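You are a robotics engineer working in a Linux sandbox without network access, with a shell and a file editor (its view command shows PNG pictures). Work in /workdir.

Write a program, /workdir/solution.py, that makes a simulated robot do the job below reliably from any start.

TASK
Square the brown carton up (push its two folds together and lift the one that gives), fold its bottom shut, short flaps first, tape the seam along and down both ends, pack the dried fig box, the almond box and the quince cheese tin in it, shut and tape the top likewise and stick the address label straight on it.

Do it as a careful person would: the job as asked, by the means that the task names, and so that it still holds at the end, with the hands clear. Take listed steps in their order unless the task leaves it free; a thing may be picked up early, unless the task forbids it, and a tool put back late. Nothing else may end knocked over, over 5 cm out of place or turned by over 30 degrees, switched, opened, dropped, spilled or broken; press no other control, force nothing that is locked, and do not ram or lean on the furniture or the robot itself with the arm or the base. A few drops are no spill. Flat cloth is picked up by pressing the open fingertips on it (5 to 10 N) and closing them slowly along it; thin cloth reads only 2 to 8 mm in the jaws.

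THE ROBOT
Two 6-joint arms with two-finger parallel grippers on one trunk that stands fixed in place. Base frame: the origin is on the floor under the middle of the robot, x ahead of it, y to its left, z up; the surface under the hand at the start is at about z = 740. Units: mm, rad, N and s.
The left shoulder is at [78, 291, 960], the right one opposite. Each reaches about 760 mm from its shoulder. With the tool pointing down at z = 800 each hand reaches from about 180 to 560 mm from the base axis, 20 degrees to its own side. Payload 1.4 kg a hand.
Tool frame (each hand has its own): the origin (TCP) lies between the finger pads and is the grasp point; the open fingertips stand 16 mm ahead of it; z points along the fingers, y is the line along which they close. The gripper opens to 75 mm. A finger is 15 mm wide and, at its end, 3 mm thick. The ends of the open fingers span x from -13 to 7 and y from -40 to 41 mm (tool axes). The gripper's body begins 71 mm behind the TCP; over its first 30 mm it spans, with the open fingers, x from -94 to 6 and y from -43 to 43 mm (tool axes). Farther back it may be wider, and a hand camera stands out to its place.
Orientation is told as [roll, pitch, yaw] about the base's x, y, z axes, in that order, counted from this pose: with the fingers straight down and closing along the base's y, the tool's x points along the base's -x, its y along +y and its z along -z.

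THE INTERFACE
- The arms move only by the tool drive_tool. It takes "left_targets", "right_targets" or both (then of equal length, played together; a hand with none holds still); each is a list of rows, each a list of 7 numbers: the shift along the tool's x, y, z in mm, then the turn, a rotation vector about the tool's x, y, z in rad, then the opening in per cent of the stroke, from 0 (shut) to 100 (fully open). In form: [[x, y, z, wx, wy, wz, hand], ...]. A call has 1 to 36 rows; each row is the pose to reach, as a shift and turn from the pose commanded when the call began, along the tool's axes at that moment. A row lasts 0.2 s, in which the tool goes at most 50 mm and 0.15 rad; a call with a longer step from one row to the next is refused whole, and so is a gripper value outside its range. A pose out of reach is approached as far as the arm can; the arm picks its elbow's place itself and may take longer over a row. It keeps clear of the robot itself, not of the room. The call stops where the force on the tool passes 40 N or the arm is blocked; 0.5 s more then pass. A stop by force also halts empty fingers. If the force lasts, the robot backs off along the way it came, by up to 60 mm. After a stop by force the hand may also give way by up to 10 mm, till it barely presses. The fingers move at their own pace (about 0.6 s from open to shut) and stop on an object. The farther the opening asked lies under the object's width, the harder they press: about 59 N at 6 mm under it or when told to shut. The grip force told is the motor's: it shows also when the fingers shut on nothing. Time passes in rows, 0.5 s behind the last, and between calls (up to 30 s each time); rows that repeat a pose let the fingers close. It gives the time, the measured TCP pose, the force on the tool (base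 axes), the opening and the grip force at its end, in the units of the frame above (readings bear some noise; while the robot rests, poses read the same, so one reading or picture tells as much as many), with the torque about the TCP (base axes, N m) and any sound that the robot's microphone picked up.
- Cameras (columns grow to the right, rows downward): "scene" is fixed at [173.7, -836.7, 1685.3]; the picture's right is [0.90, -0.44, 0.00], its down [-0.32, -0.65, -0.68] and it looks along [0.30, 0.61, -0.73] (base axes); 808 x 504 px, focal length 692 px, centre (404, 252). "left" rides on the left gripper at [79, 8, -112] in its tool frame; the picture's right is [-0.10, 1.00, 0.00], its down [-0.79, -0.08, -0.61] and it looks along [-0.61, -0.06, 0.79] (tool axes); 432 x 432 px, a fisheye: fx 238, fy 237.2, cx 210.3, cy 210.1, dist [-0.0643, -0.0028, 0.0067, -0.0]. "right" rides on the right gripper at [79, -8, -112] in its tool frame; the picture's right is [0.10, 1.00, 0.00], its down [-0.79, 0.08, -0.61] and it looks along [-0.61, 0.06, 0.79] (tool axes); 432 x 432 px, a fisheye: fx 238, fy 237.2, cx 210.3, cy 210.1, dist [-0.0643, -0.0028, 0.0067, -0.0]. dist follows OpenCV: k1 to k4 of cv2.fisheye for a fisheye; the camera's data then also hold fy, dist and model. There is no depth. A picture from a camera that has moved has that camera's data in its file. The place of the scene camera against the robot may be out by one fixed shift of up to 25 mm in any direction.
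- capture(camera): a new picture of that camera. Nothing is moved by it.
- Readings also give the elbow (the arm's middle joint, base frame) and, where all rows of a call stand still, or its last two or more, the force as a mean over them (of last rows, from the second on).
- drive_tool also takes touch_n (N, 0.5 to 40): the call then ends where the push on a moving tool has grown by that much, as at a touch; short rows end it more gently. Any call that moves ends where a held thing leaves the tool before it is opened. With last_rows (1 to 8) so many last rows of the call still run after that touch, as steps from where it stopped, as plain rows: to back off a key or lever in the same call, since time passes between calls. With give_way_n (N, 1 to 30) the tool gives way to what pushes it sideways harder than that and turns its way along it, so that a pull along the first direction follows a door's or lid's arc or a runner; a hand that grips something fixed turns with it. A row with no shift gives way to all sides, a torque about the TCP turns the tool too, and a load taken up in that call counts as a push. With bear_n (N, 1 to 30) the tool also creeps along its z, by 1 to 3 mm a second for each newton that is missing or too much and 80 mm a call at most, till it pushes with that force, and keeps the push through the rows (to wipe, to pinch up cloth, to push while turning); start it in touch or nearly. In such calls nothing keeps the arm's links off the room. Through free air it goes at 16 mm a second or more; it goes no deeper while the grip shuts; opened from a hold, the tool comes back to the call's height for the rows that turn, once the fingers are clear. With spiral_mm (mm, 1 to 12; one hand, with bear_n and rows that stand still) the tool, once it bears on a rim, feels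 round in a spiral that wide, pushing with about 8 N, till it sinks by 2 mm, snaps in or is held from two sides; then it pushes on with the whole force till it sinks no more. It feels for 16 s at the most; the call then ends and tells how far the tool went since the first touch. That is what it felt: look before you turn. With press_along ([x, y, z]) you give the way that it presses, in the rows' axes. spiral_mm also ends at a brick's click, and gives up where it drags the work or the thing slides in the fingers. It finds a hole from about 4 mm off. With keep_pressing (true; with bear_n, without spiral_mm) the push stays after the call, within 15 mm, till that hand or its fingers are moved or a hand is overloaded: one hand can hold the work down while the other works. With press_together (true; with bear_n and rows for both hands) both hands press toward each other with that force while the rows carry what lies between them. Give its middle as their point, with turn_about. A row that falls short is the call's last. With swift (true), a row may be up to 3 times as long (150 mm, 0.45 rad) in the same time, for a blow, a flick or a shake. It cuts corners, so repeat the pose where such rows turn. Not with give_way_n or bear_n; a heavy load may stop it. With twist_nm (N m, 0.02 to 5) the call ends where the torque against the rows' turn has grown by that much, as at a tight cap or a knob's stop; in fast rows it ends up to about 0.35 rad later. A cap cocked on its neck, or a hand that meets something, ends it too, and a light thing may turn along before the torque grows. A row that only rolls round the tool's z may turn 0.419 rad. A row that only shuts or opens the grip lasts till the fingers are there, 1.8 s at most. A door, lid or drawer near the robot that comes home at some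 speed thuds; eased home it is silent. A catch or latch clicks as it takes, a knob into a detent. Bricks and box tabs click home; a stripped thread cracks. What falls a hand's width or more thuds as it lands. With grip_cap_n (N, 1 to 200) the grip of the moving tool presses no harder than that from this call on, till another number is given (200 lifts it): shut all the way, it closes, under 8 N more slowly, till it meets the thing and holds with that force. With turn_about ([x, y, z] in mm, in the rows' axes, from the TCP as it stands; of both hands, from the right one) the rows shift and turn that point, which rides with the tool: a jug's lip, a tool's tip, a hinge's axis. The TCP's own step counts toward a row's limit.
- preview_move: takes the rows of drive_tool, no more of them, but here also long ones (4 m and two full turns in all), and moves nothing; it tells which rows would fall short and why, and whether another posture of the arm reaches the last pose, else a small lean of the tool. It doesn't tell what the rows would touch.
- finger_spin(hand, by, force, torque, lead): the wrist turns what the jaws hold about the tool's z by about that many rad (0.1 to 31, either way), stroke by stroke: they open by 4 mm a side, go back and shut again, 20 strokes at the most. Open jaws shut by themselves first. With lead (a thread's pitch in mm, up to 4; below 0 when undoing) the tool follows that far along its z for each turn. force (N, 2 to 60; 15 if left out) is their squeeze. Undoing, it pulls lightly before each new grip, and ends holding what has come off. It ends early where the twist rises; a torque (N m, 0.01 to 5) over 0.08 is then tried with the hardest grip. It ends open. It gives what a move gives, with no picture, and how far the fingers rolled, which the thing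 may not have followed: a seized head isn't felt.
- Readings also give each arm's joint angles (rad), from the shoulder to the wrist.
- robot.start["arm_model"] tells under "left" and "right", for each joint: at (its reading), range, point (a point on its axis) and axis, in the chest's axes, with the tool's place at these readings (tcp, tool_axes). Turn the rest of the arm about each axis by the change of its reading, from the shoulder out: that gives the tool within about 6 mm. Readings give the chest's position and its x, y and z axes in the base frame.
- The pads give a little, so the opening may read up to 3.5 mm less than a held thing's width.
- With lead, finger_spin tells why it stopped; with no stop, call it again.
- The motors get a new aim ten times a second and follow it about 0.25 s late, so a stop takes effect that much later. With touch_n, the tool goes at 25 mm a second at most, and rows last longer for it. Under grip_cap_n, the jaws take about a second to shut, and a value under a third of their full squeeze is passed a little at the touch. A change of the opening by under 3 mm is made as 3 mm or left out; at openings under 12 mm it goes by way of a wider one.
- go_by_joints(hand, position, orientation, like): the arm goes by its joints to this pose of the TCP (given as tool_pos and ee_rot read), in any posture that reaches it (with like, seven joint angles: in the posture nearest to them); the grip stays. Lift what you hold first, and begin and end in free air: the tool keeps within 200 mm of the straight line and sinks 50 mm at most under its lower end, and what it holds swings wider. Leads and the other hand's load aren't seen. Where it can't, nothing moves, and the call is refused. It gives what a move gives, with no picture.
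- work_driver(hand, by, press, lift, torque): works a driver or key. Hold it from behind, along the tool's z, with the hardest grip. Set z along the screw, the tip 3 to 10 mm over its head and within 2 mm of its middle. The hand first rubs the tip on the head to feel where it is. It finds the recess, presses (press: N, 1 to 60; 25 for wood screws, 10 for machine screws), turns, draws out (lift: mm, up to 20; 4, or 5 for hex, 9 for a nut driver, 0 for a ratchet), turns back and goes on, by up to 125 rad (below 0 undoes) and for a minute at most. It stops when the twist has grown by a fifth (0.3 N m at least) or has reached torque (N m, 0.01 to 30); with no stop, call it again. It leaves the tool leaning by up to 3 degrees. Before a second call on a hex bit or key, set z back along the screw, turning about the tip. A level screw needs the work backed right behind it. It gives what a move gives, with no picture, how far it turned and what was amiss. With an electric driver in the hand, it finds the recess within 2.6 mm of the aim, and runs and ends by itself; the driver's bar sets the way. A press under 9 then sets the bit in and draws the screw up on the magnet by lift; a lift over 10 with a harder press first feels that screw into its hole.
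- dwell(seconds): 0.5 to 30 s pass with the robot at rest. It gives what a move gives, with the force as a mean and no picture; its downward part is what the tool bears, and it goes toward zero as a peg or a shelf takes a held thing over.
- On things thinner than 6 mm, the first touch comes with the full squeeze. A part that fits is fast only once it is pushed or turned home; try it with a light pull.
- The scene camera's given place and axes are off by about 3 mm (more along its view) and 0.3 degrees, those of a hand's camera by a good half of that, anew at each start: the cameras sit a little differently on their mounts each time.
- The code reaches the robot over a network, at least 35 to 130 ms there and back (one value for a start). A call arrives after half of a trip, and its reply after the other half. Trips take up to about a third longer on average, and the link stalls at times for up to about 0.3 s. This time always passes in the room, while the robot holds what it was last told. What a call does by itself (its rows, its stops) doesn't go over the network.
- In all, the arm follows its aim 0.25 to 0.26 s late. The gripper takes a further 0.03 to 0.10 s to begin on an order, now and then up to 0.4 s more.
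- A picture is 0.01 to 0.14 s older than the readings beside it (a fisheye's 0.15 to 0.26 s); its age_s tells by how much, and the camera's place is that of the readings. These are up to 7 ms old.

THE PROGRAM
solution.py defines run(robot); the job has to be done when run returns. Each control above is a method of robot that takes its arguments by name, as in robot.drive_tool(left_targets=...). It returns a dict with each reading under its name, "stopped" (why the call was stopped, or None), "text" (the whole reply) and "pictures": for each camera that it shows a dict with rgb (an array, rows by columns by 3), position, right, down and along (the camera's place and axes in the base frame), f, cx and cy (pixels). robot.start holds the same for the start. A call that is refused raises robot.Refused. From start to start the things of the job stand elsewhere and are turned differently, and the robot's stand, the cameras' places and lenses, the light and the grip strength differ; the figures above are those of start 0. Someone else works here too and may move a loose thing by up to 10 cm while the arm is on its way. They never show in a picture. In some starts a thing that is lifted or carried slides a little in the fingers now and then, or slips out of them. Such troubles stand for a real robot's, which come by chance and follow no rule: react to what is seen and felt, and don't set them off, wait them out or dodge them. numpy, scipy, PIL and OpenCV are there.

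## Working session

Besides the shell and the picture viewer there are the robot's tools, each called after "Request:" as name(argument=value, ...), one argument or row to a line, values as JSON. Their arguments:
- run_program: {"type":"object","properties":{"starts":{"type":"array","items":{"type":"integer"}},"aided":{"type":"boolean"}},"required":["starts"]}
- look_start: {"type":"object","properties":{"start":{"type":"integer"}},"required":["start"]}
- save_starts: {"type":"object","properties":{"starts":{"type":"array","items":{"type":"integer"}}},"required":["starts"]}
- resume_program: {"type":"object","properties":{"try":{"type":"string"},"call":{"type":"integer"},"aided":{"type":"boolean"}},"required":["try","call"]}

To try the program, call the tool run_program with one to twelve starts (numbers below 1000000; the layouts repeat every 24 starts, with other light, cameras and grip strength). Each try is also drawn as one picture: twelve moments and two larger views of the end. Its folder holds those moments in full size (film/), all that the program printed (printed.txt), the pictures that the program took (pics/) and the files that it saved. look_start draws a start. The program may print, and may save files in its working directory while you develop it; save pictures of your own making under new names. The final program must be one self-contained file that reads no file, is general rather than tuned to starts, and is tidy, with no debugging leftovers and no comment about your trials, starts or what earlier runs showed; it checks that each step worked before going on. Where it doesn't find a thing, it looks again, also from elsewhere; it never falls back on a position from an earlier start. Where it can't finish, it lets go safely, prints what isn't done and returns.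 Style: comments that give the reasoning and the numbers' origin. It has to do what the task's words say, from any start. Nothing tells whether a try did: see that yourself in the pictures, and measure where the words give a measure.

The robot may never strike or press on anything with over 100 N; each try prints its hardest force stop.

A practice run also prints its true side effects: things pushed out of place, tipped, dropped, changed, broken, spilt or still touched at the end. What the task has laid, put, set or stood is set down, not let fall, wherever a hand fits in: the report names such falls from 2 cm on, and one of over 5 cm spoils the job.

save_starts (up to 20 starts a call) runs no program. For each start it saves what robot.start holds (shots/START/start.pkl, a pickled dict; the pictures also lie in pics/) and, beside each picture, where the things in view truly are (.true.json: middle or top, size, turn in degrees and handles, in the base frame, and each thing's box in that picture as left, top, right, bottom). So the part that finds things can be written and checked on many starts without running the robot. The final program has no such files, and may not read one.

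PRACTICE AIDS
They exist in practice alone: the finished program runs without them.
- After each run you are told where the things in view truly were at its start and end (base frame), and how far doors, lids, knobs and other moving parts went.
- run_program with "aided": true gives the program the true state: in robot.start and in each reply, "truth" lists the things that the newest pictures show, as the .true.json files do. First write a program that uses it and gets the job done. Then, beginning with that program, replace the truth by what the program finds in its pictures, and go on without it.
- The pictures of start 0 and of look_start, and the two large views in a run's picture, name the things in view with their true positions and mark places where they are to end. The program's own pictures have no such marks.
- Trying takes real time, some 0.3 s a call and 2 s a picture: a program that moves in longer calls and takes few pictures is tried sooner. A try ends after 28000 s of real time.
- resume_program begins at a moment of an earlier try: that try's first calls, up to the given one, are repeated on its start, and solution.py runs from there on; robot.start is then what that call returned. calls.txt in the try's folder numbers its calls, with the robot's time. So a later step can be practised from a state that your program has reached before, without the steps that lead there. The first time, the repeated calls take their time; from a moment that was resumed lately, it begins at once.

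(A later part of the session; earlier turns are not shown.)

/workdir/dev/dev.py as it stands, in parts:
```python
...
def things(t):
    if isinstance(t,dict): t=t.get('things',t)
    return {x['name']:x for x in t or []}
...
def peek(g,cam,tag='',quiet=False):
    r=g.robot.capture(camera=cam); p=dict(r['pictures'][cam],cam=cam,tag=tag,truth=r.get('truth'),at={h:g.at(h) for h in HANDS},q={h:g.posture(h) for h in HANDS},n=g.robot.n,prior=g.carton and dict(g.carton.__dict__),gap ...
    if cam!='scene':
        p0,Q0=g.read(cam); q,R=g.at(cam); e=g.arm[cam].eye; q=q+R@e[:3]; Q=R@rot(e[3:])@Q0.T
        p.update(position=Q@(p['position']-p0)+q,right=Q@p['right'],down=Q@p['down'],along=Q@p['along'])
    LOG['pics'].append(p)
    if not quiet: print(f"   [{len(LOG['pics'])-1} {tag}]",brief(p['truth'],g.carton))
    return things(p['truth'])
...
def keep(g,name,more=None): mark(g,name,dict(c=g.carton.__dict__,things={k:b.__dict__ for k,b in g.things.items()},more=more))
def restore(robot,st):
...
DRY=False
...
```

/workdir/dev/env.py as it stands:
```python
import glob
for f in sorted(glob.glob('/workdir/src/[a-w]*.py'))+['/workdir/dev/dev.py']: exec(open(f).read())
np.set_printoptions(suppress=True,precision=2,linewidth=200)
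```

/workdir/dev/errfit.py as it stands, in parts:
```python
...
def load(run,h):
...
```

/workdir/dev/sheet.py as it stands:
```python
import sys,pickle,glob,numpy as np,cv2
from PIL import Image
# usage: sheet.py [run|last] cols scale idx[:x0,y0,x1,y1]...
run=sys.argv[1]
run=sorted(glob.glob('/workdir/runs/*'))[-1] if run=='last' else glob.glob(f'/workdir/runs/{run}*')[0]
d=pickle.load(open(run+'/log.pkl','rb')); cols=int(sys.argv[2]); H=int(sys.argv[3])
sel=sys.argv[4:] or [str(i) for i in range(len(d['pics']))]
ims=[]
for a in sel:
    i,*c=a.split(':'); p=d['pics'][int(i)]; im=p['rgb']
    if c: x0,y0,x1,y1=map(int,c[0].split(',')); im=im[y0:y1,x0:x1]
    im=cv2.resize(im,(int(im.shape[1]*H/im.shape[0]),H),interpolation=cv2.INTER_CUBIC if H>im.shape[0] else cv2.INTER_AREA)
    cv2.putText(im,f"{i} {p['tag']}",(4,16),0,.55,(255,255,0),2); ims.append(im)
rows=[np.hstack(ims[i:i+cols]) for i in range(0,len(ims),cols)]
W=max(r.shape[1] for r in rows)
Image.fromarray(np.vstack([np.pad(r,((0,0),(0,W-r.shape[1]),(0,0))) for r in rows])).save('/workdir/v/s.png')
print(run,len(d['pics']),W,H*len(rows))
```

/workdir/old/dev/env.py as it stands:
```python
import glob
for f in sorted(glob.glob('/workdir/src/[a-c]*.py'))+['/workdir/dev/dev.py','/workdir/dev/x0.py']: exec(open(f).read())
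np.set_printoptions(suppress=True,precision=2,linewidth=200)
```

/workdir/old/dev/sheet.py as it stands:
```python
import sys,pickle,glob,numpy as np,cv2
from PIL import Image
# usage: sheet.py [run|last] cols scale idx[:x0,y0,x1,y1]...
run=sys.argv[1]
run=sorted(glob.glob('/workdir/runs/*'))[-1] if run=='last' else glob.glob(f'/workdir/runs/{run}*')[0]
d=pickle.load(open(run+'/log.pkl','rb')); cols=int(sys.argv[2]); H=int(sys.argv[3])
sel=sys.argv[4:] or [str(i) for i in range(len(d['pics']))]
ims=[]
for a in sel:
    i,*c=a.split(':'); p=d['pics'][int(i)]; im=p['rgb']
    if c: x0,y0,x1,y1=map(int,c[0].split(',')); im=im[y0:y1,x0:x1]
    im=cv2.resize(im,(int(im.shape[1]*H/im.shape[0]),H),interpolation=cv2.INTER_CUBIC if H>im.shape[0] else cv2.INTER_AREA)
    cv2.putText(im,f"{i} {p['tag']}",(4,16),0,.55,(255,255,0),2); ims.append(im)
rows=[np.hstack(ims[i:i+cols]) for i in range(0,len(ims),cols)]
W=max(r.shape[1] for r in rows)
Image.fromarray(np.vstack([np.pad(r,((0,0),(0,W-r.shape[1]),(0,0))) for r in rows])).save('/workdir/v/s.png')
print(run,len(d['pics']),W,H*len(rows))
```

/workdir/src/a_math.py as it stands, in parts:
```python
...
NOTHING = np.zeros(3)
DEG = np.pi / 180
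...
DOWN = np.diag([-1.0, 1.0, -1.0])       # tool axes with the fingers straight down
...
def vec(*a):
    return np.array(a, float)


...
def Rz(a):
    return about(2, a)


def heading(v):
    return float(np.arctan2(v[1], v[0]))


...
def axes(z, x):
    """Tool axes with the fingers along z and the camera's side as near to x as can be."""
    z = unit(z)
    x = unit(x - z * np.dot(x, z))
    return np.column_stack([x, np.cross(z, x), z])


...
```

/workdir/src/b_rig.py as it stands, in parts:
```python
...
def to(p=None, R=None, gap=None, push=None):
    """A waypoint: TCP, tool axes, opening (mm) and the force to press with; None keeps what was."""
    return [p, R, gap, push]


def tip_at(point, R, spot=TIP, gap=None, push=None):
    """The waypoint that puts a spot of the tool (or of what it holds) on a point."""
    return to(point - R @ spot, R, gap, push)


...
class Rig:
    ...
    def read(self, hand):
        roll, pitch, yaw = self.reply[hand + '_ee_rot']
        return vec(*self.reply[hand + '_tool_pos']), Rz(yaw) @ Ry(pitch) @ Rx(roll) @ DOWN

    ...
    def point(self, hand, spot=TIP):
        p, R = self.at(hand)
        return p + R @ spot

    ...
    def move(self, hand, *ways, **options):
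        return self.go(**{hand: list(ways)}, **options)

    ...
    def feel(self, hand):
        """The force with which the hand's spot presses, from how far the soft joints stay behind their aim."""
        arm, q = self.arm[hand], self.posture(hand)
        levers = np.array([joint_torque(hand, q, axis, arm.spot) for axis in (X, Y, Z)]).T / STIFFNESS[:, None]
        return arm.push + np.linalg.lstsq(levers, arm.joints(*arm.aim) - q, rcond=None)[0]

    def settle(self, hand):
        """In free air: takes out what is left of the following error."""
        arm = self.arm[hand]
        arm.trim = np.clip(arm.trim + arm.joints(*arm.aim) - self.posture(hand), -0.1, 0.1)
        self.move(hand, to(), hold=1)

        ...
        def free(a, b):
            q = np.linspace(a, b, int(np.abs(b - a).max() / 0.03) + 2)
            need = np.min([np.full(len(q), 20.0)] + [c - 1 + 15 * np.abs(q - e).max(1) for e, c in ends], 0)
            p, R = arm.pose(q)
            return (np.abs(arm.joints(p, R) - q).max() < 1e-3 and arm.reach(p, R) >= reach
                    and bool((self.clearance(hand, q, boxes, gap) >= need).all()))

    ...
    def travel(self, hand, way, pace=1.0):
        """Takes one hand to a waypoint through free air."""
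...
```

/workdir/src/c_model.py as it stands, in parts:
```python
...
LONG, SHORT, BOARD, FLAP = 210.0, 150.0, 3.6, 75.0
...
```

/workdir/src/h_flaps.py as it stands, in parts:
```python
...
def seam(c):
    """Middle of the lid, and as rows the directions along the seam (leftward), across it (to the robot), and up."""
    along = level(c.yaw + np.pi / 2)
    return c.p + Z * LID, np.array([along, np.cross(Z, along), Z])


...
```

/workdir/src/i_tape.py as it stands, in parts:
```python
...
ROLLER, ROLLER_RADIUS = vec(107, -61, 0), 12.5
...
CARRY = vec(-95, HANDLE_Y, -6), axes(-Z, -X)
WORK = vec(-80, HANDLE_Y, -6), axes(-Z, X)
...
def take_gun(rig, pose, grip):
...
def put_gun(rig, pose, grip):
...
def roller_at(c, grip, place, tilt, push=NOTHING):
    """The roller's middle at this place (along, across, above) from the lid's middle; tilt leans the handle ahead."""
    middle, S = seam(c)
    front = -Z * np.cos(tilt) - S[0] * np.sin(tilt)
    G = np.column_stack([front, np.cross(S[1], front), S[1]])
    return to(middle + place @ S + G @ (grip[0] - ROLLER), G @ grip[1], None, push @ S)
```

```bash
cd /workdir && cat >> src/i_tape.py <<'E'


def lay_tape(rig):
    """Rolls the tape up the right wall, along the seam and down the left wall, and cuts it there."""
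    c, end, r, tail = rig.carton, LONG / 2 + BOARD, ROLLER_RADIUS, 55
    middle, S = seam(c)
    trim = np.zeros(3)

    def roll(*stages, free=(1, 1, 1), speed=5, tag=''):
        """Stages are (along, above, tilt in degrees, push along, push up). The soft arm is corrected where it is free."""
        rig.move('right', *[roller_at(c, WORK, vec(t, 0, z) + trim, tilt * DEG, vec(ahead, 0, up))
                            for t, z, tilt, ahead, up in stages], speed=speed, turn=0.06, hold=1)
        place = S @ (rig.point('right', rig.arm['right'].spot) - middle)
        error = place - vec(stages[-1][0], 0, stages[-1][1])
        print(f'{tag:6s} t={rig.reply["time"]:.0f} at {np.round(place,1)} err {np.round(error,1)} feel {np.round(S@rig.feel("right"),1)} trim {np.round(trim)}')
        trim[:] = np.clip(trim - 0.8 * error * free, -12, 12)
        return place

    rig.travel('right', roller_at(c, WORK, vec(-end - r - 25, 0, -tail), 0))
    rig.settle('right')
    peek(rig, 'right', 'ready')
    roll((-end - r - 4, -tail, 0, 0, 0), tag='near')
    roll((-end - r, -tail, 0, 3.5, 0), free=(0, 1, 1), tag='press')
    roll((-end - r, -30, 0, 3.5, 0.7), free=(0, 1, 1), tag='up')
    roll((-end - r, -12, 0, 3, 0.7), free=(0, 1, 1), tag='up')
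    roll((-end - r, -3, 0, 1.5, 0.7), free=(0, 1, 1), tag='up')
    for k in range(8):
        place = roll((-end - r + 4 * k, min(3 + 4 * k, r), 0, 1.5, 0.5), free=(0, 1, 0), tag='edge')
        if place[0] > -end + 1 or (DRY and k == 3): break
    trim[0] = trim[2] = 0
    peek(rig, 'right', 'edge')
    roll((max(place[0], -end + 4) + 3, r, 0, 1, -2), free=(1, 1, 0), tag='top')
    for t in (-end + 25, -end + 50, -end + 75):
        roll((t, r, 0, 1, -6), free=(1, 1, 0), tag='top')
    rig.move('left', to(push=NOTHING), to(rig.arm['left'].aim[0] + 35 * Z), speed=10)
    peek(rig, 'left', 'let go')
    rig.travel('left', to(vec(200, 540, 1000), Rz(60 * DEG) @ DOWN))
    for t, tilt, down in ((0, 18, 6), (35, 38, 5.5), (65, 58, 4.5), (end - 14, 84, 3.5)):
        roll((t, r, tilt, 1, -down), free=(1, 1, 0), tag='top')
    peek(rig, 'scene', 'top'); keep(rig, 'end', trim)
    for stages in (((end - 2, r, 86, 1, -2),), ((end + 6, r - 3, 86, 1, -1),), ((end + r, 2, 86, 0.5, -1),), ((end + r, -10, 86, 0, -1),)):
        roll(*stages, free=(0, 1, 0), tag='edge')
    for z, inside in ((-25, 3), (-40, 6), (-tail, 9)):
        roll((end + r - inside, z, 86, -1, -0.7), free=(0, 1, 1), tag='wall')
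    peek(rig, 'scene', 'wall'); peek(rig, 'right', 'wall'); keep(rig, 'down', trim)
    for tilt in (60, 48, 40, 32, 24):
        roll((end + r - 9, -tail, tilt, -1, 0), free=(0, 1, 1), tag=f'cut{tilt}')
        if 'snap' in rig.reply.get('heard', ''):
            break
    peek(rig, 'scene', 'cut')
    roll((end + r + 30, -tail, tilt, 0, 0), tag='away')
    peek(rig, 'right', 'away')
E
cat > dev/y3.py <<'E'
def gun_truth(T):
    t=T['red tape gun']; R=Rz(t['yaw']*DEG); return vec(*t['centre'])+R@vec(36.5,8,0),R
def exp(robot,st):
    g=restore(robot,st)
    pose=(vec(514,-466,769)+Rz(10*DEG)@vec(36.5,8,0),Rz(10*DEG)); take_gun(g,pose,CARRY)
    R=Rz(62*DEG); pose2=(vec(450,-510,769)-R@vec(-105,-25,0),R); put_gun(g,pose2,CARRY)
    T=peek(g,'right','put',True)
    if 'red tape gun' in T: print(pose2[0]); pose2=gun_truth(T); print(pose2[0],heading(pose2[1][:,0])/DEG)
    take_gun(g,pose2,WORK); keep(g,'gun')
    lay_tape(g); put_gun(g,pose2,WORK); keep(g,'taped')
    mid,S=seam(g.carton)
    g.travel('left',tip_at(mid+S[0]*190+Z*20,axes(-S[0]*.7-Z*.7,-Z),gap=75)); peek(g,'left','left end')
    g.travel('right',tip_at(mid-S[0]*190+Z*20,axes(S[0]*.7-Z*.7,-Z),gap=75)); peek(g,'right','right end')
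E
dev/B dev/y3.py 048 shut 60 | grep -v 'err \['
```

```text
   !! t=0 apart 222 reach {'r': 0.09} obst {'r': 19}
   !! t=4 apart 304 reach {'r': 0.29} obst {'r': -30}
   !! t=6 apart 304 reach {'r': 0.46} obst {'r': -30}
   !! t=12 apart 303 reach {'r': 0.49} obst {'r': 9}
   !! t=16 apart 305 reach {'r': 0.4} obst {'r': -31}
   !! t=25 apart 332 reach {'r': 0.45} obst {'r': -30}
   !! t=27 apart 332 reach {'r': 0.54} obst {'r': -30}
   !! t=29 apart 333 reach {'r': 0.49} obst {'r': 9}
== mark gun call 16 t=31
== mark end call 36 t=83
== mark down call 43 t=93
   !! t=116 apart 541 reach {'r': 0.51} obst {'r': 9}
   !! t=121 apart 541 reach {'r': 0.41} obst {'r': -31}
== mark taped call 55 t=122
Traceback (most recent call last):
  File "/workdir/dev/fake.py", line 34, in <module>
    spy=ns['Spy'](Fake()); ns['exp'](spy,pickle.loads(ns['ST']) if ns['ST'] else None)
                           ~~~~~~~~~^^^^^^^^^^^^^^^^^^^^^^^^^^^^^^^^^^^^^^^^^^^^^^^^^^
  File "<string>", line 1070, in exp
  File "<string>", line 516, in travel
GiveUp: the right arm cannot reach [ 451. -246.  959.]resume 048_start6 call 118
```

```bash
cd /workdir && sed -i "s/tip_at(mid-S\[0\]\*190+Z\*20,axes(S\[0\]\*.7-Z\*.7,-Z),gap=75)/tip_at(mid-S[0]*190+Z*0,axes(S[0]*.6-Z*.7+X*.3,-Y),gap=75)/" dev/y3.py && dev/B dev/y3.py 048 shut 6 | grep -v 'err \['
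```

```text
   !! t=116 apart 541 reach {'r': 0.51} obst {'r': 9}
   !! t=121 apart 541 reach {'r': 0.41} obst {'r': -31}
== mark taped call 55 t=122resume 048_start6 call 118
```

Request:
resume_program(
  try="048_start6",
  call=118,
  aided=true,
)

```text
start 6: the program ran to its end; ended at 418 s after 72 calls; force stops 0; side effects: none; picture: runs/049_start6/film.png
truly, at the start (base frame, mm): dried fig box middle [353.0, 113.0, 758.0], turned -84.0 degrees; brown carton inside top [440.0, -55.0, 818.0], turned -90.0 degrees; almond box middle [417.0, 288.0, 757.0], turned -80.0 degrees; quince cheese tin middle [385.0, -385.0, 762.0], turned -90.0 degrees; address label middle [595.0, 200.0, 815.0], turned -90.0 degrees; brown carton back bottom flap middle [396.0, -205.0, 751.0], turned to 0.0 degrees (shut 90.0, open 0.0); brown carton right bottom flap middle [400.0, -235.0, 744.0], turned to -0.0 degrees (shut 90.0, open 0.0); brown carton back wall middle [490.0, -205.0, 751.0], turned to 178.0 degrees (shut 90.0, open 0.0); brown carton front bottom flap middle [396.0, -55.0, 742.0], turned to 0.0 degrees (shut 90.0, open 0.0); brown carton right wall middle [490.0, -235.0, 744.0], turned to 2.0 degrees (shut 90.0, open 0.0); brown carton left bottom flap middle [400.0, -25.0, 748.0], turned to 0.0 degrees (shut 90.0, open 0.0); brown carton left wall middle [490.0, -25.0, 748.0], turned to 2.0 degrees (shut 90.0, open 0.0); brown carton back top flap middle [584.0, -205.0, 751.0], turned to 0.0 degrees (shut 90.0, open 0.0); brown carton right top flap middle [580.0, -235.0, 744.0], turned to -0.0 degrees (shut 90.0, open 0.0); label feeder middle [621.0, 200.0, 777.0], turned -90.0 degrees; brown carton front top flap middle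 [584.0, -55.0, 742.0], turned to 0.0 degrees (shut 90.0, open 0.0)
truly, at the end (base frame, mm): brown carton middle [352.0, -100.0, 871.0], turned -88.0 degrees; brown carton inside top [428.0, -97.0, 921.0], turned -88.0 degrees; almond box middle [417.0, 288.0, 757.0], turned -80.0 degrees; quince cheese tin middle [385.0, -386.0, 762.0], turned -91.0 degrees; address label middle [595.0, 200.0, 815.0], turned -90.0 degrees; brown carton right wall middle [432.0, -207.0, 871.0], turned to 87.4 degrees (shut 90.0, open 0.0); brown carton right bottom flap middle [432.0, -169.0, 923.0], turned to 90.5 degrees (shut 90.0, open 0.0); brown carton back bottom flap middle [475.0, -102.0, 950.0], turned to 52.7 degrees (shut 90.0, open 0.0); brown carton right top flap middle [432.0, -207.0, 782.0], turned to -0.0 degrees (shut 90.0, open 0.0); brown carton front bottom flap middle [382.0, -99.0, 950.0], turned to 52.9 degrees (shut 90.0, open 0.0); brown carton back wall middle [505.0, -101.0, 871.0], turned to 92.6 degrees (shut 90.0, open 0.0); brown carton left wall middle [425.0, 6.0, 871.0], turned to 87.4 degrees (shut 90.0, open 0.0); brown carton left bottom flap middle [425.0, -32.0, 923.0], turned to 90.1 degrees (shut 90.0, open 0.0); brown carton back top flap middle [504.0, -101.0, 778.0], turned to 1.2 degrees (shut 90.0, open 0.0); brown carton front top flap middle [352.0, -100.0, 778.0], turned to 1.1 degrees (shut 90.0, open 0.0); red tape gun middle [481.0, -428.0, 769.0], turned 61.0 degrees
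truly, parts that move: brown carton back bottom flap turns from 90 (shut) to 0 (open) degrees: 0 at the start, -6.2 to 90.3 on the way, 52.7 at the end; brown carton right bottom flap turns from 90 (shut) to 0 (open) degrees: -0 at the start, -0 to 167.8 on the way, 90.5 at the end; brown carton back wall turns from 90 (shut) to 0 (open) degrees: 178 at the start, 92.2 to 178 on the way, 92.6 at the end; brown carton front bottom flap turns from 90 (shut) to 0 (open) degrees: 0 at the start, -0.3 to 90.4 on the way, 52.9 at the end; brown carton right wall turns from 90 (shut) to 0 (open) degrees: 2 at the start, 2 to 87.8 on the way, 87.4 at the end; brown carton left bottom flap turns from 90 (shut) to 0 (open) degrees: 0 at the start, 0 to 148.4 on the way, 90.1 at the end; brown carton left wall turns from 90 (shut) to 0 (open) degrees: 2 at the start, 2 to 87.8 on the way, 87.4 at the end; brown carton back top flap turns from 90 (shut) to 0 (open) degrees: 0 at the start, -0.6 to 2.3 on the way, 1.2 at the end
```

```bash
cd /workdir && dev/L 170; python3 dev/sheet.py last 4 380
```

```text
[ 477.22 -405.55  769.  ]
[ 483.07 -399.02  769.  ] 62.0
== mark gun call 135 t=306
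   [1 ready] c=[413 -48 871] yaw 11.1 skew 88 UP n90 l90 f89 r91 LOW n? l0 f-0 r?
near   t=316 at [-128.     1.4  -56.7] err [-2.9  1.4 -1.7] feel [0.3 0.5 0.2] trim [0. 0. 0.]
press  t=317 at [-114.4    2.   -57.5] err [ 6.7  2.  -2.5] feel [2.7 2.4 2.1] trim [ 2. -1.  1.]
up     t=319 at [-113.9   -2.6  -26.6] err [ 7.2 -2.6  3.4] feel [2.9 2.3 2.3] trim [ 2. -3.  3.]
up     t=321 at [-114.2   -3.8   -8.2] err [ 6.9 -3.8  3.8] feel [2.4 3.2 2.4] trim [ 2. -1.  1.]
up     t=322 at [-112.5   -4.2    1.8] err [ 8.6 -4.2  4.8] feel [0.7 3.8 2.4] trim [ 2.  2. -2.]
edge   t=323 at [-111.4    0.5    4. ] err [9.7 0.5 1. ] feel [0.8 2.2 1.2] trim [ 2.  6. -6.]
edge   t=324 at [-107.9    0.8    8.3] err [9.2 0.8 1.3] feel [0.9 1.2 0.5] trim [ 2.  5. -6.]
edge   t=326 at [-100.6    0.6   13.1] err [12.5  0.6  2.1] feel [0.7 1.  0.2] trim [ 2.  5. -6.]
   [2 edge] c=[413 -48 871] yaw 11.1 skew 88 UP n90 l90 f89 r91 LOW n? l0 f-0 r?
top    t=328 at [-92.2   2.1  13.1] err [5.4 2.1 0.6] feel [ 0.2  2.6 -0.4] trim [0. 4. 0.]
top    t=329 at [-87.1  -0.2  11.1] err [-3.5 -0.2 -1.4] feel [ 0.5  3.5 -3.7] trim [-4.  3.  0.]
top    t=331 at [-59.5   1.   11.1] err [-0.9  1.  -1.4] feel [ 0.7  2.5 -4.4] trim [-2.  3.  0.]
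top    t=333 at [-34.5   1.2  11.2] err [-0.9  1.2 -1.3] feel [ 0.9  1.7 -5. ] trim [-1.  2.  0.]
   [3 let go] c=[414 -48 871] yaw 11.0 skew 88 UP n60 l90 f90 r91 LOW n? l0 f1 r?
top    t=347 at [ 1.6  1.6 10.1] err [ 1.6  1.6 -2.4] feel [ 1.   0.9 -6. ] trim [-0.  1.  0.]
top    t=352 at [36.3  1.1  8.9] err [ 1.3  1.1 -3.6] feel [ 0.3 -0.5 -6.2] trim [-1. -0.  0.]
top    t=356 at [63.   1.1  9.1] err [-2.   1.1 -3.4] feel [ 0.  -0.7 -5.2] trim [-2. -1.  0.]
top    t=362 at [94.6 -0.6 13.9] err [-0.  -0.6  1.4] feel [ 0.5 -0.3 -3.8] trim [-1. -2.  0.]
   [4 top] c=[415 -47 871] yaw 10.8 skew 87 UP n53 l90 f83 r91 LOW n2 l0 f? r?
== mark end call 161 t=362
edge   t=363 at [108.4   0.2   4.5] err [ 1.8  0.2 -8. ] feel [ 0.3 -0.2 -1.5] trim [-1. -2.  0.]
edge   t=365 at [115.5   0.4   8.1] err [ 0.9  0.4 -1.4] feel [ 0.1 -0.5 -0.9] trim [-1. -2.  0.]
edge   t=366 at [119.6   0.1   1.6] err [-1.5  0.1 -0.4] feel [ 0.1 -0.3 -1. ] trim [-1. -2.  0.]
edge   t=367 at [118.    2.5  -7.3] err [-3.1  2.5  2.7] feel [-0.1 -0.6 -1.1] trim [-1. -2.  0.]
wall   t=369 at [110.2  -0.8 -20.7] err [-7.9 -0.8  4.3] feel [ 0.1  0.  -1.1] trim [-1. -4.  0.]
wall   t=371 at [108.2   0.2 -38.7] err [-6.9  0.2  1.3] feel [ 0.1 -0.1 -1.2] trim [-1. -4. -3.]
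wall   t=372 at [105.6   1.4 -55.2] err [-6.5  1.4 -0.2] feel [-0.1 -0.4 -1.3] trim [-1. -4. -5.]
   [5 wall] c=[417 -59 871] yaw 9.2 skew 87 UP n53 l90 f53 r90 LOW n1 l0 f? r?
   [6 wall] c=[417 -59 871] yaw 9.2 skew 87 UP n53 l90 f53 r90 LOW n1 l0 f? r?
== mark down call 170 t=372
cut60  t=377 at [ 96.1   0.3 -58.7] err [-16.    0.3  -3.7] feel [ 0.5  0.3 -0.9] trim [-1. -5. -4.]
cut48  t=380 at [ 97.1  -0.9 -57.3] err [-15.   -0.9  -2.3] feel [ 0.2  0.2 -0.6] trim [-1. -5. -1.]
cut40  t=382 at [ 95.8  -0.9 -57. ] err [-16.3  -0.9  -2. ] feel [ 0.2  0.6 -0.7] trim [-1. -4.  0.]
cut32  t=384 at [ 96.6   0.5 -55.8] err [-15.5   0.5  -0.8] feel [ 0.1  0.1 -0.4] trim [-1. -4.  2.]
cut24  t=386 at [ 97.6  -1.8 -55. ] err [-14.5  -1.8   0. ] feel [ 0.2  1.2 -0.4] trim [-1. -4.  3.]
   [7 cut] c=[ 428 -101  871] yaw 2.0 skew 87 UP n53 l90 f53 r90 LOW n1 l0 f1 r?
away   t=388 at [146.9  -0.2 -51.3] err [-4.2 -0.2  3.7] feel [ 0.  -1.2 -1.2] trim [-1. -3.  3.]
   [8 away] c=[ 428 -101  871] yaw 2.0 skew 87 UP n53 l90 f53 r90 LOW n1 l0 f? r?
== mark taped call 184 t=403
   [9 left end] c=[ 428 -101  871] yaw 2.0 skew 87 UP n53 l90 f53 r? LOW n1 l0 f? r-0
   [10 right end] c=[ 428 -100  871] yaw 2.0 skew 87 UP n53 l90 f53 r90 LOW n1 l? f1 r-0
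/workdir/runs/049_start6 11 2207 1140
```

View /workdir/v/s.png

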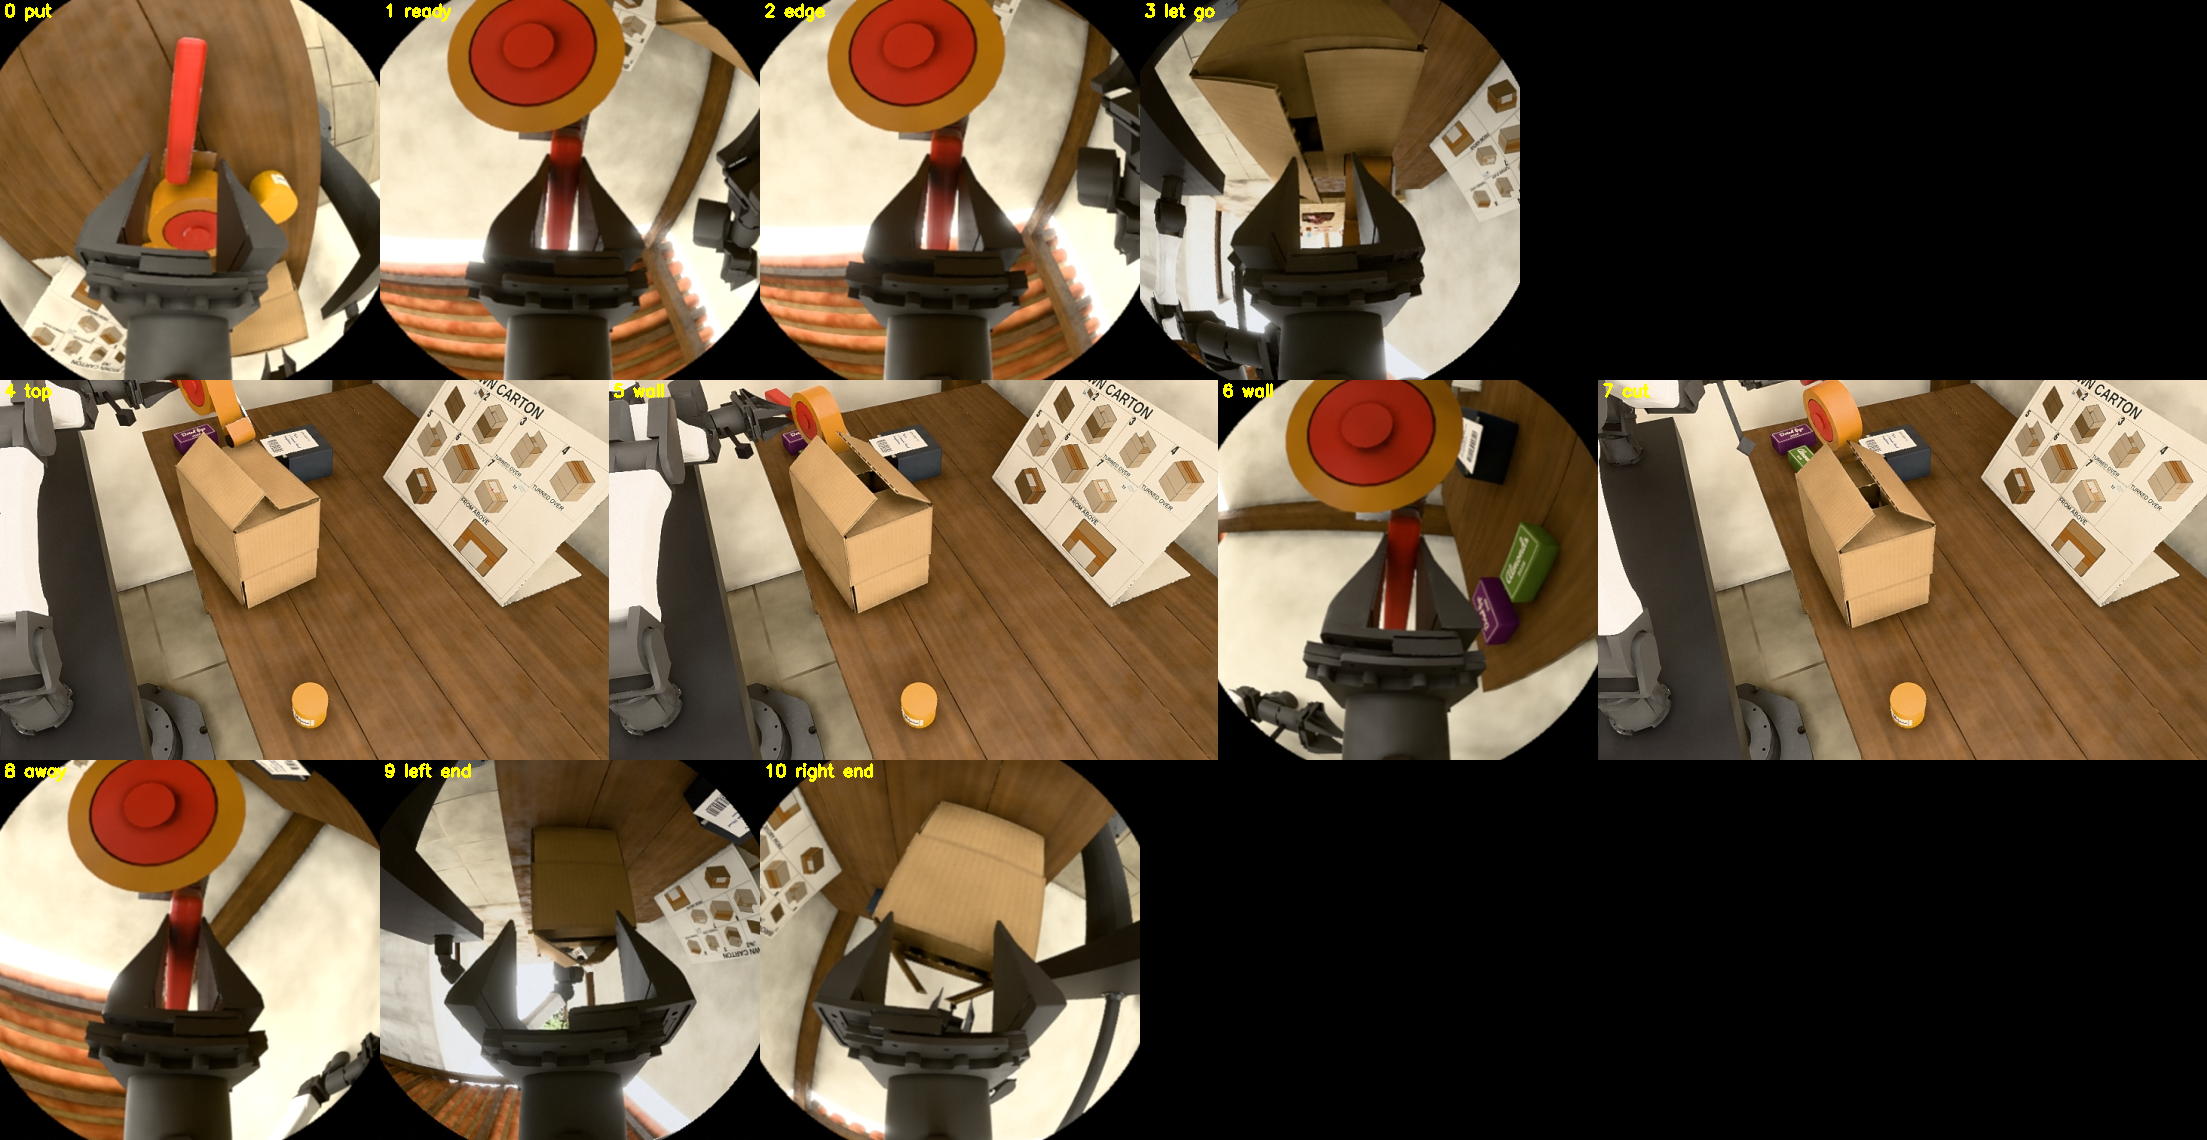

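```bash
cd /workdir && cat > /tmp/g1.py <<'E'
exec(open('/workdir/dev/env.py').read())
import sys
for r in sys.argv[1:]:
  d=pickle.load(open(glob.glob(f'/workdir/runs/{r}*')[0]+'/log.pkl','rb'))
  for i,p in enumerate(d['pics']):
    T=things(p['truth']); t=T.get('red tape gun')
    if not t or 'at' not in p: continue
    P,R=p['at']['right']; print(r,i,p['tag'],'centre',np.round((vec(*t['centre'])-P)@R),'handle',np.round((vec(*t['handles'][0])-P)@R),t.get('tilt'),t['yaw'],t.get('foot_top_z'))
E
python3 /tmp/g1.py 049 040 041 042; python3 dev/sheet.py 040 4 380 >/dev/null
```

```text
049 0 put centre [-65.  15.  59.] handle [29. -2. 59.] 0 62.0 [740.0, 798.0]
049 1 ready centre [ 46. -17.  25.] handle [-46.   2.  13.] 97 4.0 [856.0, 1170.0]
049 2 edge centre [ 45. -18.  24.] handle [-47.   0.  12.] 99 14.0 [926.0, 1240.0]
049 3 let go centre [ 44. -19.  25.] handle [-49.  -0.  12.] 98 7.0 [927.0, 1240.0]
049 4 top centre [ 42. -14.  28.] handle [-50.   6.  15.] 90 -71.0 [933.0, 1079.0]
049 5 wall centre [ 43. -12.  29.] handle [-50.   7.  16.] 89 -73.0 [861.0, 993.0]
049 6 wall centre [ 43. -12.  29.] handle [-50.   7.  16.] 89 -73.0 [861.0, 993.0]
049 7 cut centre [ 45. -16.  26.] handle [-47.   3.  14.] 96 -64.0 [857.0, 1191.0]
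049 8 away centre [ 45. -16.  26.] handle [-47.   2.  14.] 97 -62.0 [861.0, 1196.0]
049 9 left end centre [ 55. -10.  58.] handle [-38.   7.  58.] 0 61.0 [740.0, 798.0]
040 0 put centre [-62.  19.  73.] handle [29.  2. 57.] 0 62.0 [740.0, 798.0]
040 1 ready centre [ 52. -13.  -4.] handle [-40.   3. -16.] 90 7.0 [862.0, 1170.0]
040 2 wall centre [ 52. -18.  -5.] handle [-41.  -1. -17.] 89 -162.0 [850.0, 1161.0]
040 3 up centre [ 53. -18.  -5.] handle [-40.   0. -18.] 89 -160.0 [899.0, 1210.0]
040 4 top centre [ 52. -18.  -5.] handle [-41.  -0. -17.] 82 -111.0 [844.0, 1157.0]
040 5 top centre [ 52. -18.  -5.] handle [-41.  -0. -17.] 82 -111.0 [844.0, 1157.0]
041 0 edge centre [ 53. -16.   0.] handle [-38.   1. -20.] 94 137.0 [913.0, 1237.0]
041 1 top centre [ 50. -16.  -0.] handle [-42.   1. -21.] 95 26.0 [926.0, 1247.0]
041 2 let go centre [ 51. -16.  -1.] handle [-41.   1. -21.] 95 26.0 [926.0, 1247.0]
041 3 top centre [ 50. -15.   1.] handle [-41.   3. -19.] 92 -14.0 [923.0, 1208.0]
041 4 rehold centre [ 50. -15.   0.] handle [-42.   3. -20.] 92 -14.0 [923.0, 1208.0]
041 5 wall centre [ 46. -12.  -2.] handle [-47.   5. -19.] 100 -10.0 [902.0, 1170.0]
041 6 cut centre [ 47. -13.  -6.] handle [-47.   4. -17.] 106 -3.0 [904.0, 1207.0]
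041 7 cut centre [ 57. -10. -10.] handle [-35.   7. -15.] 107 8.0 [866.0, 1186.0]
041 8 cut centre [ 51. -15.  -7.] handle [-42.   3. -15.] 93 -20.0 [765.0, 1096.0]
041 9 away centre [ 51. -15.  -6.] handle [-42.   4. -14.] 91 -19.0 [830.0, 1162.0]
042 0 wall centre [ 46. -13.   1.] handle [-46.   6. -20.] 90 -13.0 [866.0, 1055.0]
042 1 cut-62 centre [ 48. -13.   1.] handle [-42.   6. -20.] 92 -12.0 [860.0, 1113.0]
042 2 cut-52 centre [ 49. -13.   1.] handle [-42.   5. -19.] 94 -11.0 [861.0, 1150.0]
042 3 cut-44 centre [ 50. -12.  -0.] handle [-41.   5. -20.] 95 -9.0 [863.0, 1173.0]
042 4 cut-36 centre [ 51. -13.   0.] handle [-41.   5. -19.] 96 -6.0 [864.0, 1188.0]
```

View /workdir/v/s.png

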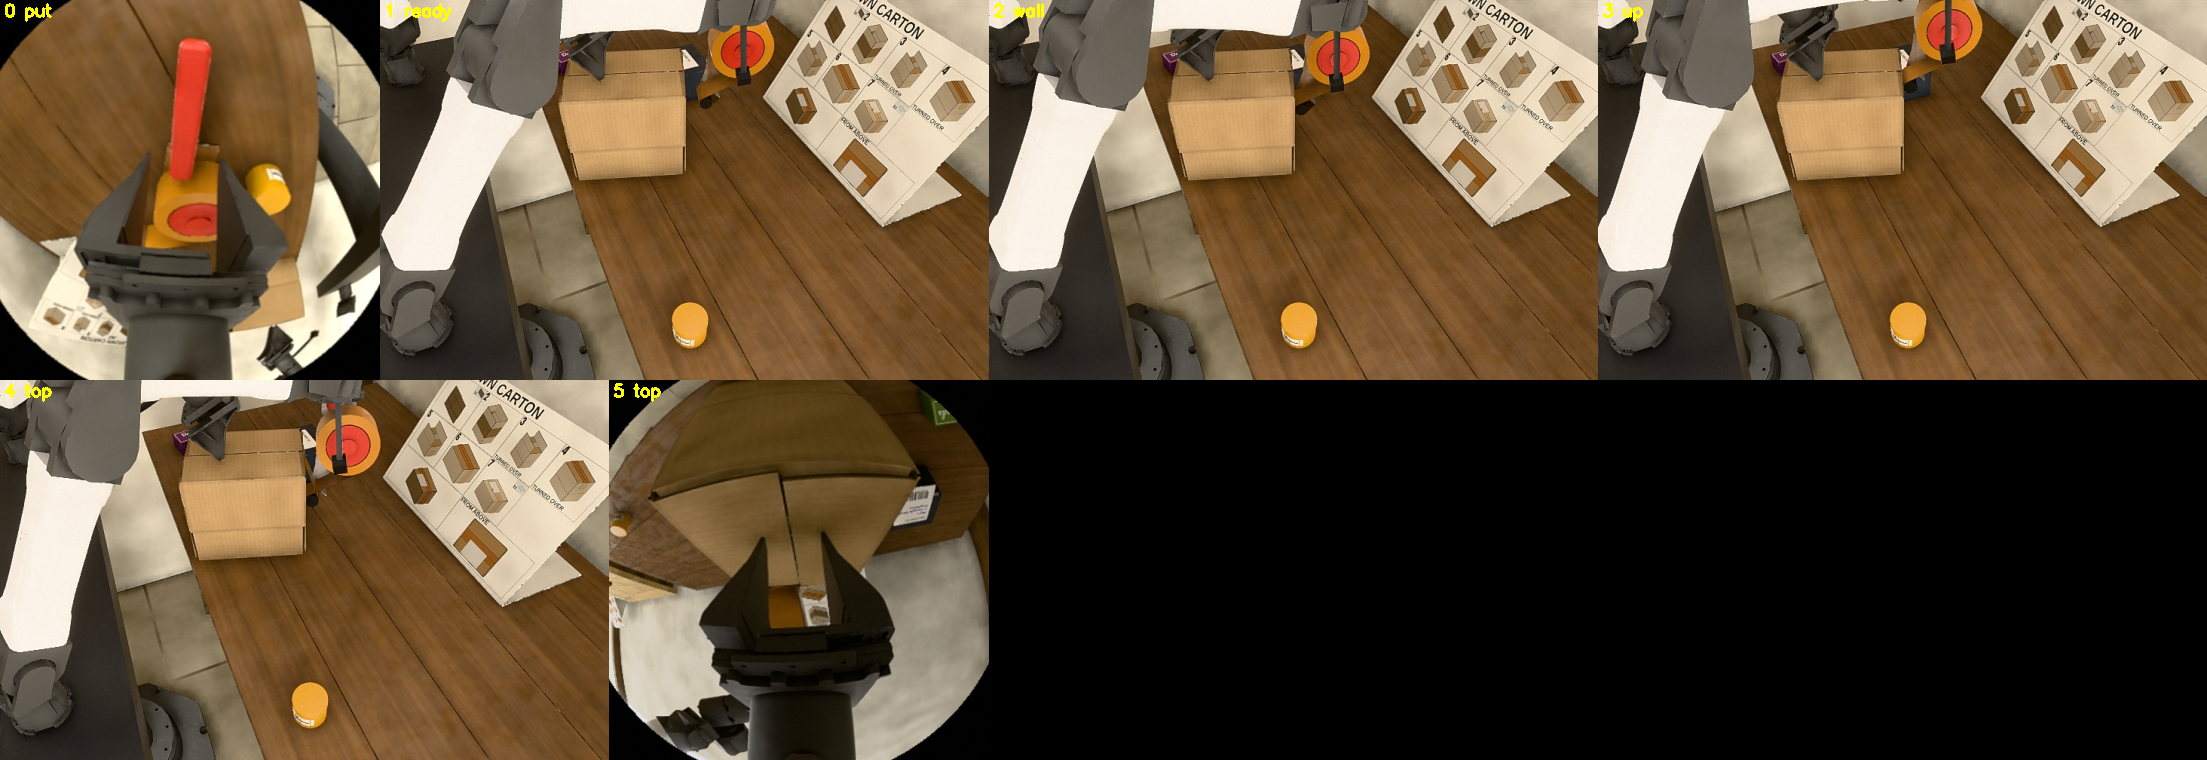

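```bash
cd /workdir && cat > /tmp/g2.py <<'E'
exec(open('/workdir/dev/env.py').read())
import sys
r,a,b,h=sys.argv[1],int(sys.argv[2]),int(sys.argv[3]),sys.argv[4]
d=pickle.load(open(glob.glob(f'/workdir/runs/{r}*')[0]+'/log.pkl','rb'))
for l in d['log']:
    R=l['r']
    if a<=l['n']<=b and h+'_tool_pos' in R: print(l['n'],R['time'],R[h+'_tool_pos'],R[h+'_ee_rot'],'F',R[h+'_wrist_force'],'M',R[h+'_moment'],'w',R[h+'_grip_width'],R[h+'_grasp_force'],R.get('heard',''))
E
python3 /tmp/g2.py 049 119 140 right; echo; python3 /tmp/g2.py 040 144 164 right; python3 dev/sheet.py 049 3 600 1 5:150,0,400,150 8 >/dev/null
```

```text
119 276.3 [457.5, -489.0, 834.0] [0.063, 0.042, 0.185] F [-8.5, 4.5, -0.8] M [-0.03, 0.09, -0.01] w 49.7 0.0 
120 277.3 [460.2, -489.8, 831.8] [0.061, 0.035, 0.19] F [-5.4, 1.7, -0.4] M [0.01, 0.07, -0.02] w 49.7 0.1 
121 279.4 [458.9, -489.5, 767.5] [0.066, 0.044, 0.19] F [-3.2, 0.8, 3.9] M [0.05, -0.11, 0.0] w 49.7 0.0 
122 281.2 [457.8, -488.5, 765.5] [0.068, 0.047, 0.192] F [-3.9, 1.8, 3.5] M [-0.06, -0.15, 0.03] w 21.8 57.2 
123 283.0 [461.8, -490.4, 803.0] [0.059, 0.033, 0.192] F [0.4, -0.1, -5.8] M [-0.14, 0.35, 0.02] w 21.8 57.3 
124 285.7 [459.6, -492.0, 801.4] [0.068, -0.03, 1.107] F [9.9, -4.6, -6.2] M [-0.38, 0.24, -0.06] w 21.8 57.0 
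125 287.8 [461.0, -492.7, 763.2] [0.052, -0.031, 1.108] F [0.9, -1.5, -1.8] M [-0.33, 0.2, -0.04] w 21.8 57.3 
126 288.8 [460.0, -493.5, 763.2] [0.054, -0.021, 1.11] F [0.6, -0.6, 2.7] M [-0.02, 0.2, -0.07] w 21.8 57.4 
127 290.3 [460.0, -493.1, 763.0] [0.056, -0.021, 1.113] F [0.2, -0.6, 2.4] M [-0.04, 0.03, -0.04] w 49.8 0.1 
128 291.7 [457.3, -491.7, 823.8] [0.078, -0.019, 1.112] F [-5.2, 3.1, -2.4] M [-0.09, -0.04, -0.02] w 49.8 0.1 
130 296.2 [431.4, -463.7, 833.4] [0.005, 0.049, -0.684] F [-2.1, 1.0, -0.3] M [-0.02, -0.06, 0.08] w 49.8 0.1 
131 299.5 [466.6, -474.2, 830.5] [-0.07, 0.028, -2.051] F [-0.1, 1.2, 0.3] M [-0.06, -0.02, 0.08] w 49.8 0.1 
132 300.6 [466.7, -474.0, 830.6] [-0.07, 0.028, -2.053] F [1.9, -0.1, -0.2] M [-0.05, 0.01, 0.05] w 49.8 0.0 
133 302.6 [466.5, -473.8, 760.4] [-0.075, 0.028, -2.055] F [-0.8, -0.3, 1.5] M [-0.01, 0.05, 0.07] w 49.8 0.0 
134 304.5 [466.9, -473.7, 759.9] [-0.072, 0.031, -2.054] F [3.1, -1.3, 2.2] M [-0.17, 0.11, 0.0] w 21.8 56.6 
135 306.3 [473.1, -469.2, 807.0] [-0.057, 0.075, -2.058] F [-0.8, 1.5, -0.6] M [-0.19, -0.03, 0.04] w 21.7 57.2 
136 310.6 [526.5, -312.7, 988.6] [0.761, -0.813, -0.962] F [2.4, -1.6, -4.6] M [-0.02, 0.07, 0.01] w 21.7 57.5 
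137 312.8 [467.4, -222.4, 1044.0] [-0.344, -1.508, 0.567] F [4.2, 0.7, -4.7] M [0.1, 0.16, -0.05] w 21.7 56.9 
138 313.9 [464.2, -223.3, 1036.3] [-0.412, -1.494, 0.63] F [3.8, 0.5, -2.3] M [0.09, 0.21, 0.02] w 21.7 56.5 
140 315.8 [460.3, -207.5, 1036.7] [-0.511, -1.49, 0.712] F [-1.1, -2.2, -3.3] M [0.08, 0.19, 0.04] w 21.7 57.4 

144 281.0 [447.0, -490.2, 829.6] [0.063, -0.127, 0.173] F [-2.2, 1.8, 0.0] M [0.03, 0.06, 0.05] w 50.0 0.0 
145 283.1 [446.4, -490.2, 759.0] [0.058, -0.129, 0.169] F [-0.6, -0.6, 0.9] M [0.08, 0.03, 0.04] w 50.0 0.1 
146 285.1 [445.9, -489.6, 757.7] [0.059, -0.126, 0.173] F [-3.4, 2.4, 1.9] M [-0.05, -0.15, 0.08] w 21.8 57.4 
147 287.2 [450.8, -492.3, 802.5] [0.052, -0.138, 0.173] F [4.9, -1.9, -6.0] M [-0.13, 0.43, 0.05] w 21.8 57.2 
148 289.9 [452.3, -503.0, 806.8] [0.063, -0.21, 1.082] F [-9.6, 6.0, -2.9] M [-0.38, 0.12, -0.04] w 21.8 57.1 
149 292.0 [453.8, -503.3, 764.2] [0.052, -0.211, 1.087] F [-0.2, 0.5, -1.3] M [-0.38, 0.27, 0.01] w 21.8 57.0 
150 293.0 [448.2, -503.2, 757.5] [0.071, -0.199, 1.084] F [-0.6, 1.1, 0.9] M [-0.16, -0.03, 0.02] w 21.8 56.6 
151 294.4 [448.2, -503.0, 757.4] [0.071, -0.199, 1.084] F [0.8, -0.7, 0.4] M [0.0, 0.04, -0.03] w 49.8 0.0 
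152 295.9 [448.1, -503.1, 826.2] [0.079, -0.199, 1.082] F [0.9, -0.3, -2.3] M [-0.04, -0.01, -0.02] w 49.8 0.2 
154 300.5 [425.4, -467.9, 836.5] [0.162, 0.073, -0.69] F [3.6, -0.9, 0.8] M [0.06, 0.0, 0.03] w 49.8 0.1 
155 303.7 [458.3, -474.5, 830.1] [-0.072, 0.171, -2.065] F [0.0, -0.1, -0.4] M [-0.01, -0.04, 0.08] w 49.8 0.1 
156 305.8 [458.0, -474.9, 761.2] [-0.075, 0.171, -2.066] F [0.4, -0.3, 2.3] M [0.05, 0.03, 0.07] w 49.8 0.0 
157 307.6 [459.1, -475.8, 760.2] [-0.068, 0.171, -2.067] F [0.0, 0.4, 1.8] M [-0.15, 0.0, 0.01] w 21.8 56.8 
158 309.5 [460.5, -474.6, 804.3] [-0.068, 0.178, -2.07] F [-0.8, 0.2, -6.0] M [-0.33, 0.06, 0.04] w 21.8 56.9 
159 313.7 [633.0, -265.9, 951.0] [0.893, -0.331, -0.618] F [-7.4, 2.0, -5.9] M [-0.16, -0.12, -0.14] w 21.8 57.2 
160 317.1 [622.5, -23.2, 1059.5] [0.157, -1.412, 1.115] F [-9.0, -2.4, -4.7] M [0.02, 0.22, -0.02] w 21.8 57.4 
161 318.2 [625.2, -23.9, 1052.7] [0.151, -1.405, 1.126] F [-7.2, -1.3, -5.4] M [0.05, 0.1, -0.04] w 21.8 56.6 
163 320.6 [604.3, -18.6, 1043.0] [0.271, -1.379, 0.995] F [7.8, 1.3, -2.7] M [0.05, 0.12, 0.08] w 21.8 57.0 
164 322.2 [601.2, -17.6, 1041.9] [0.335, -1.374, 0.937] F [11.5, -0.8, -3.4] M [-0.15, -0.49, 0.12] w 21.8 56.4 
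```

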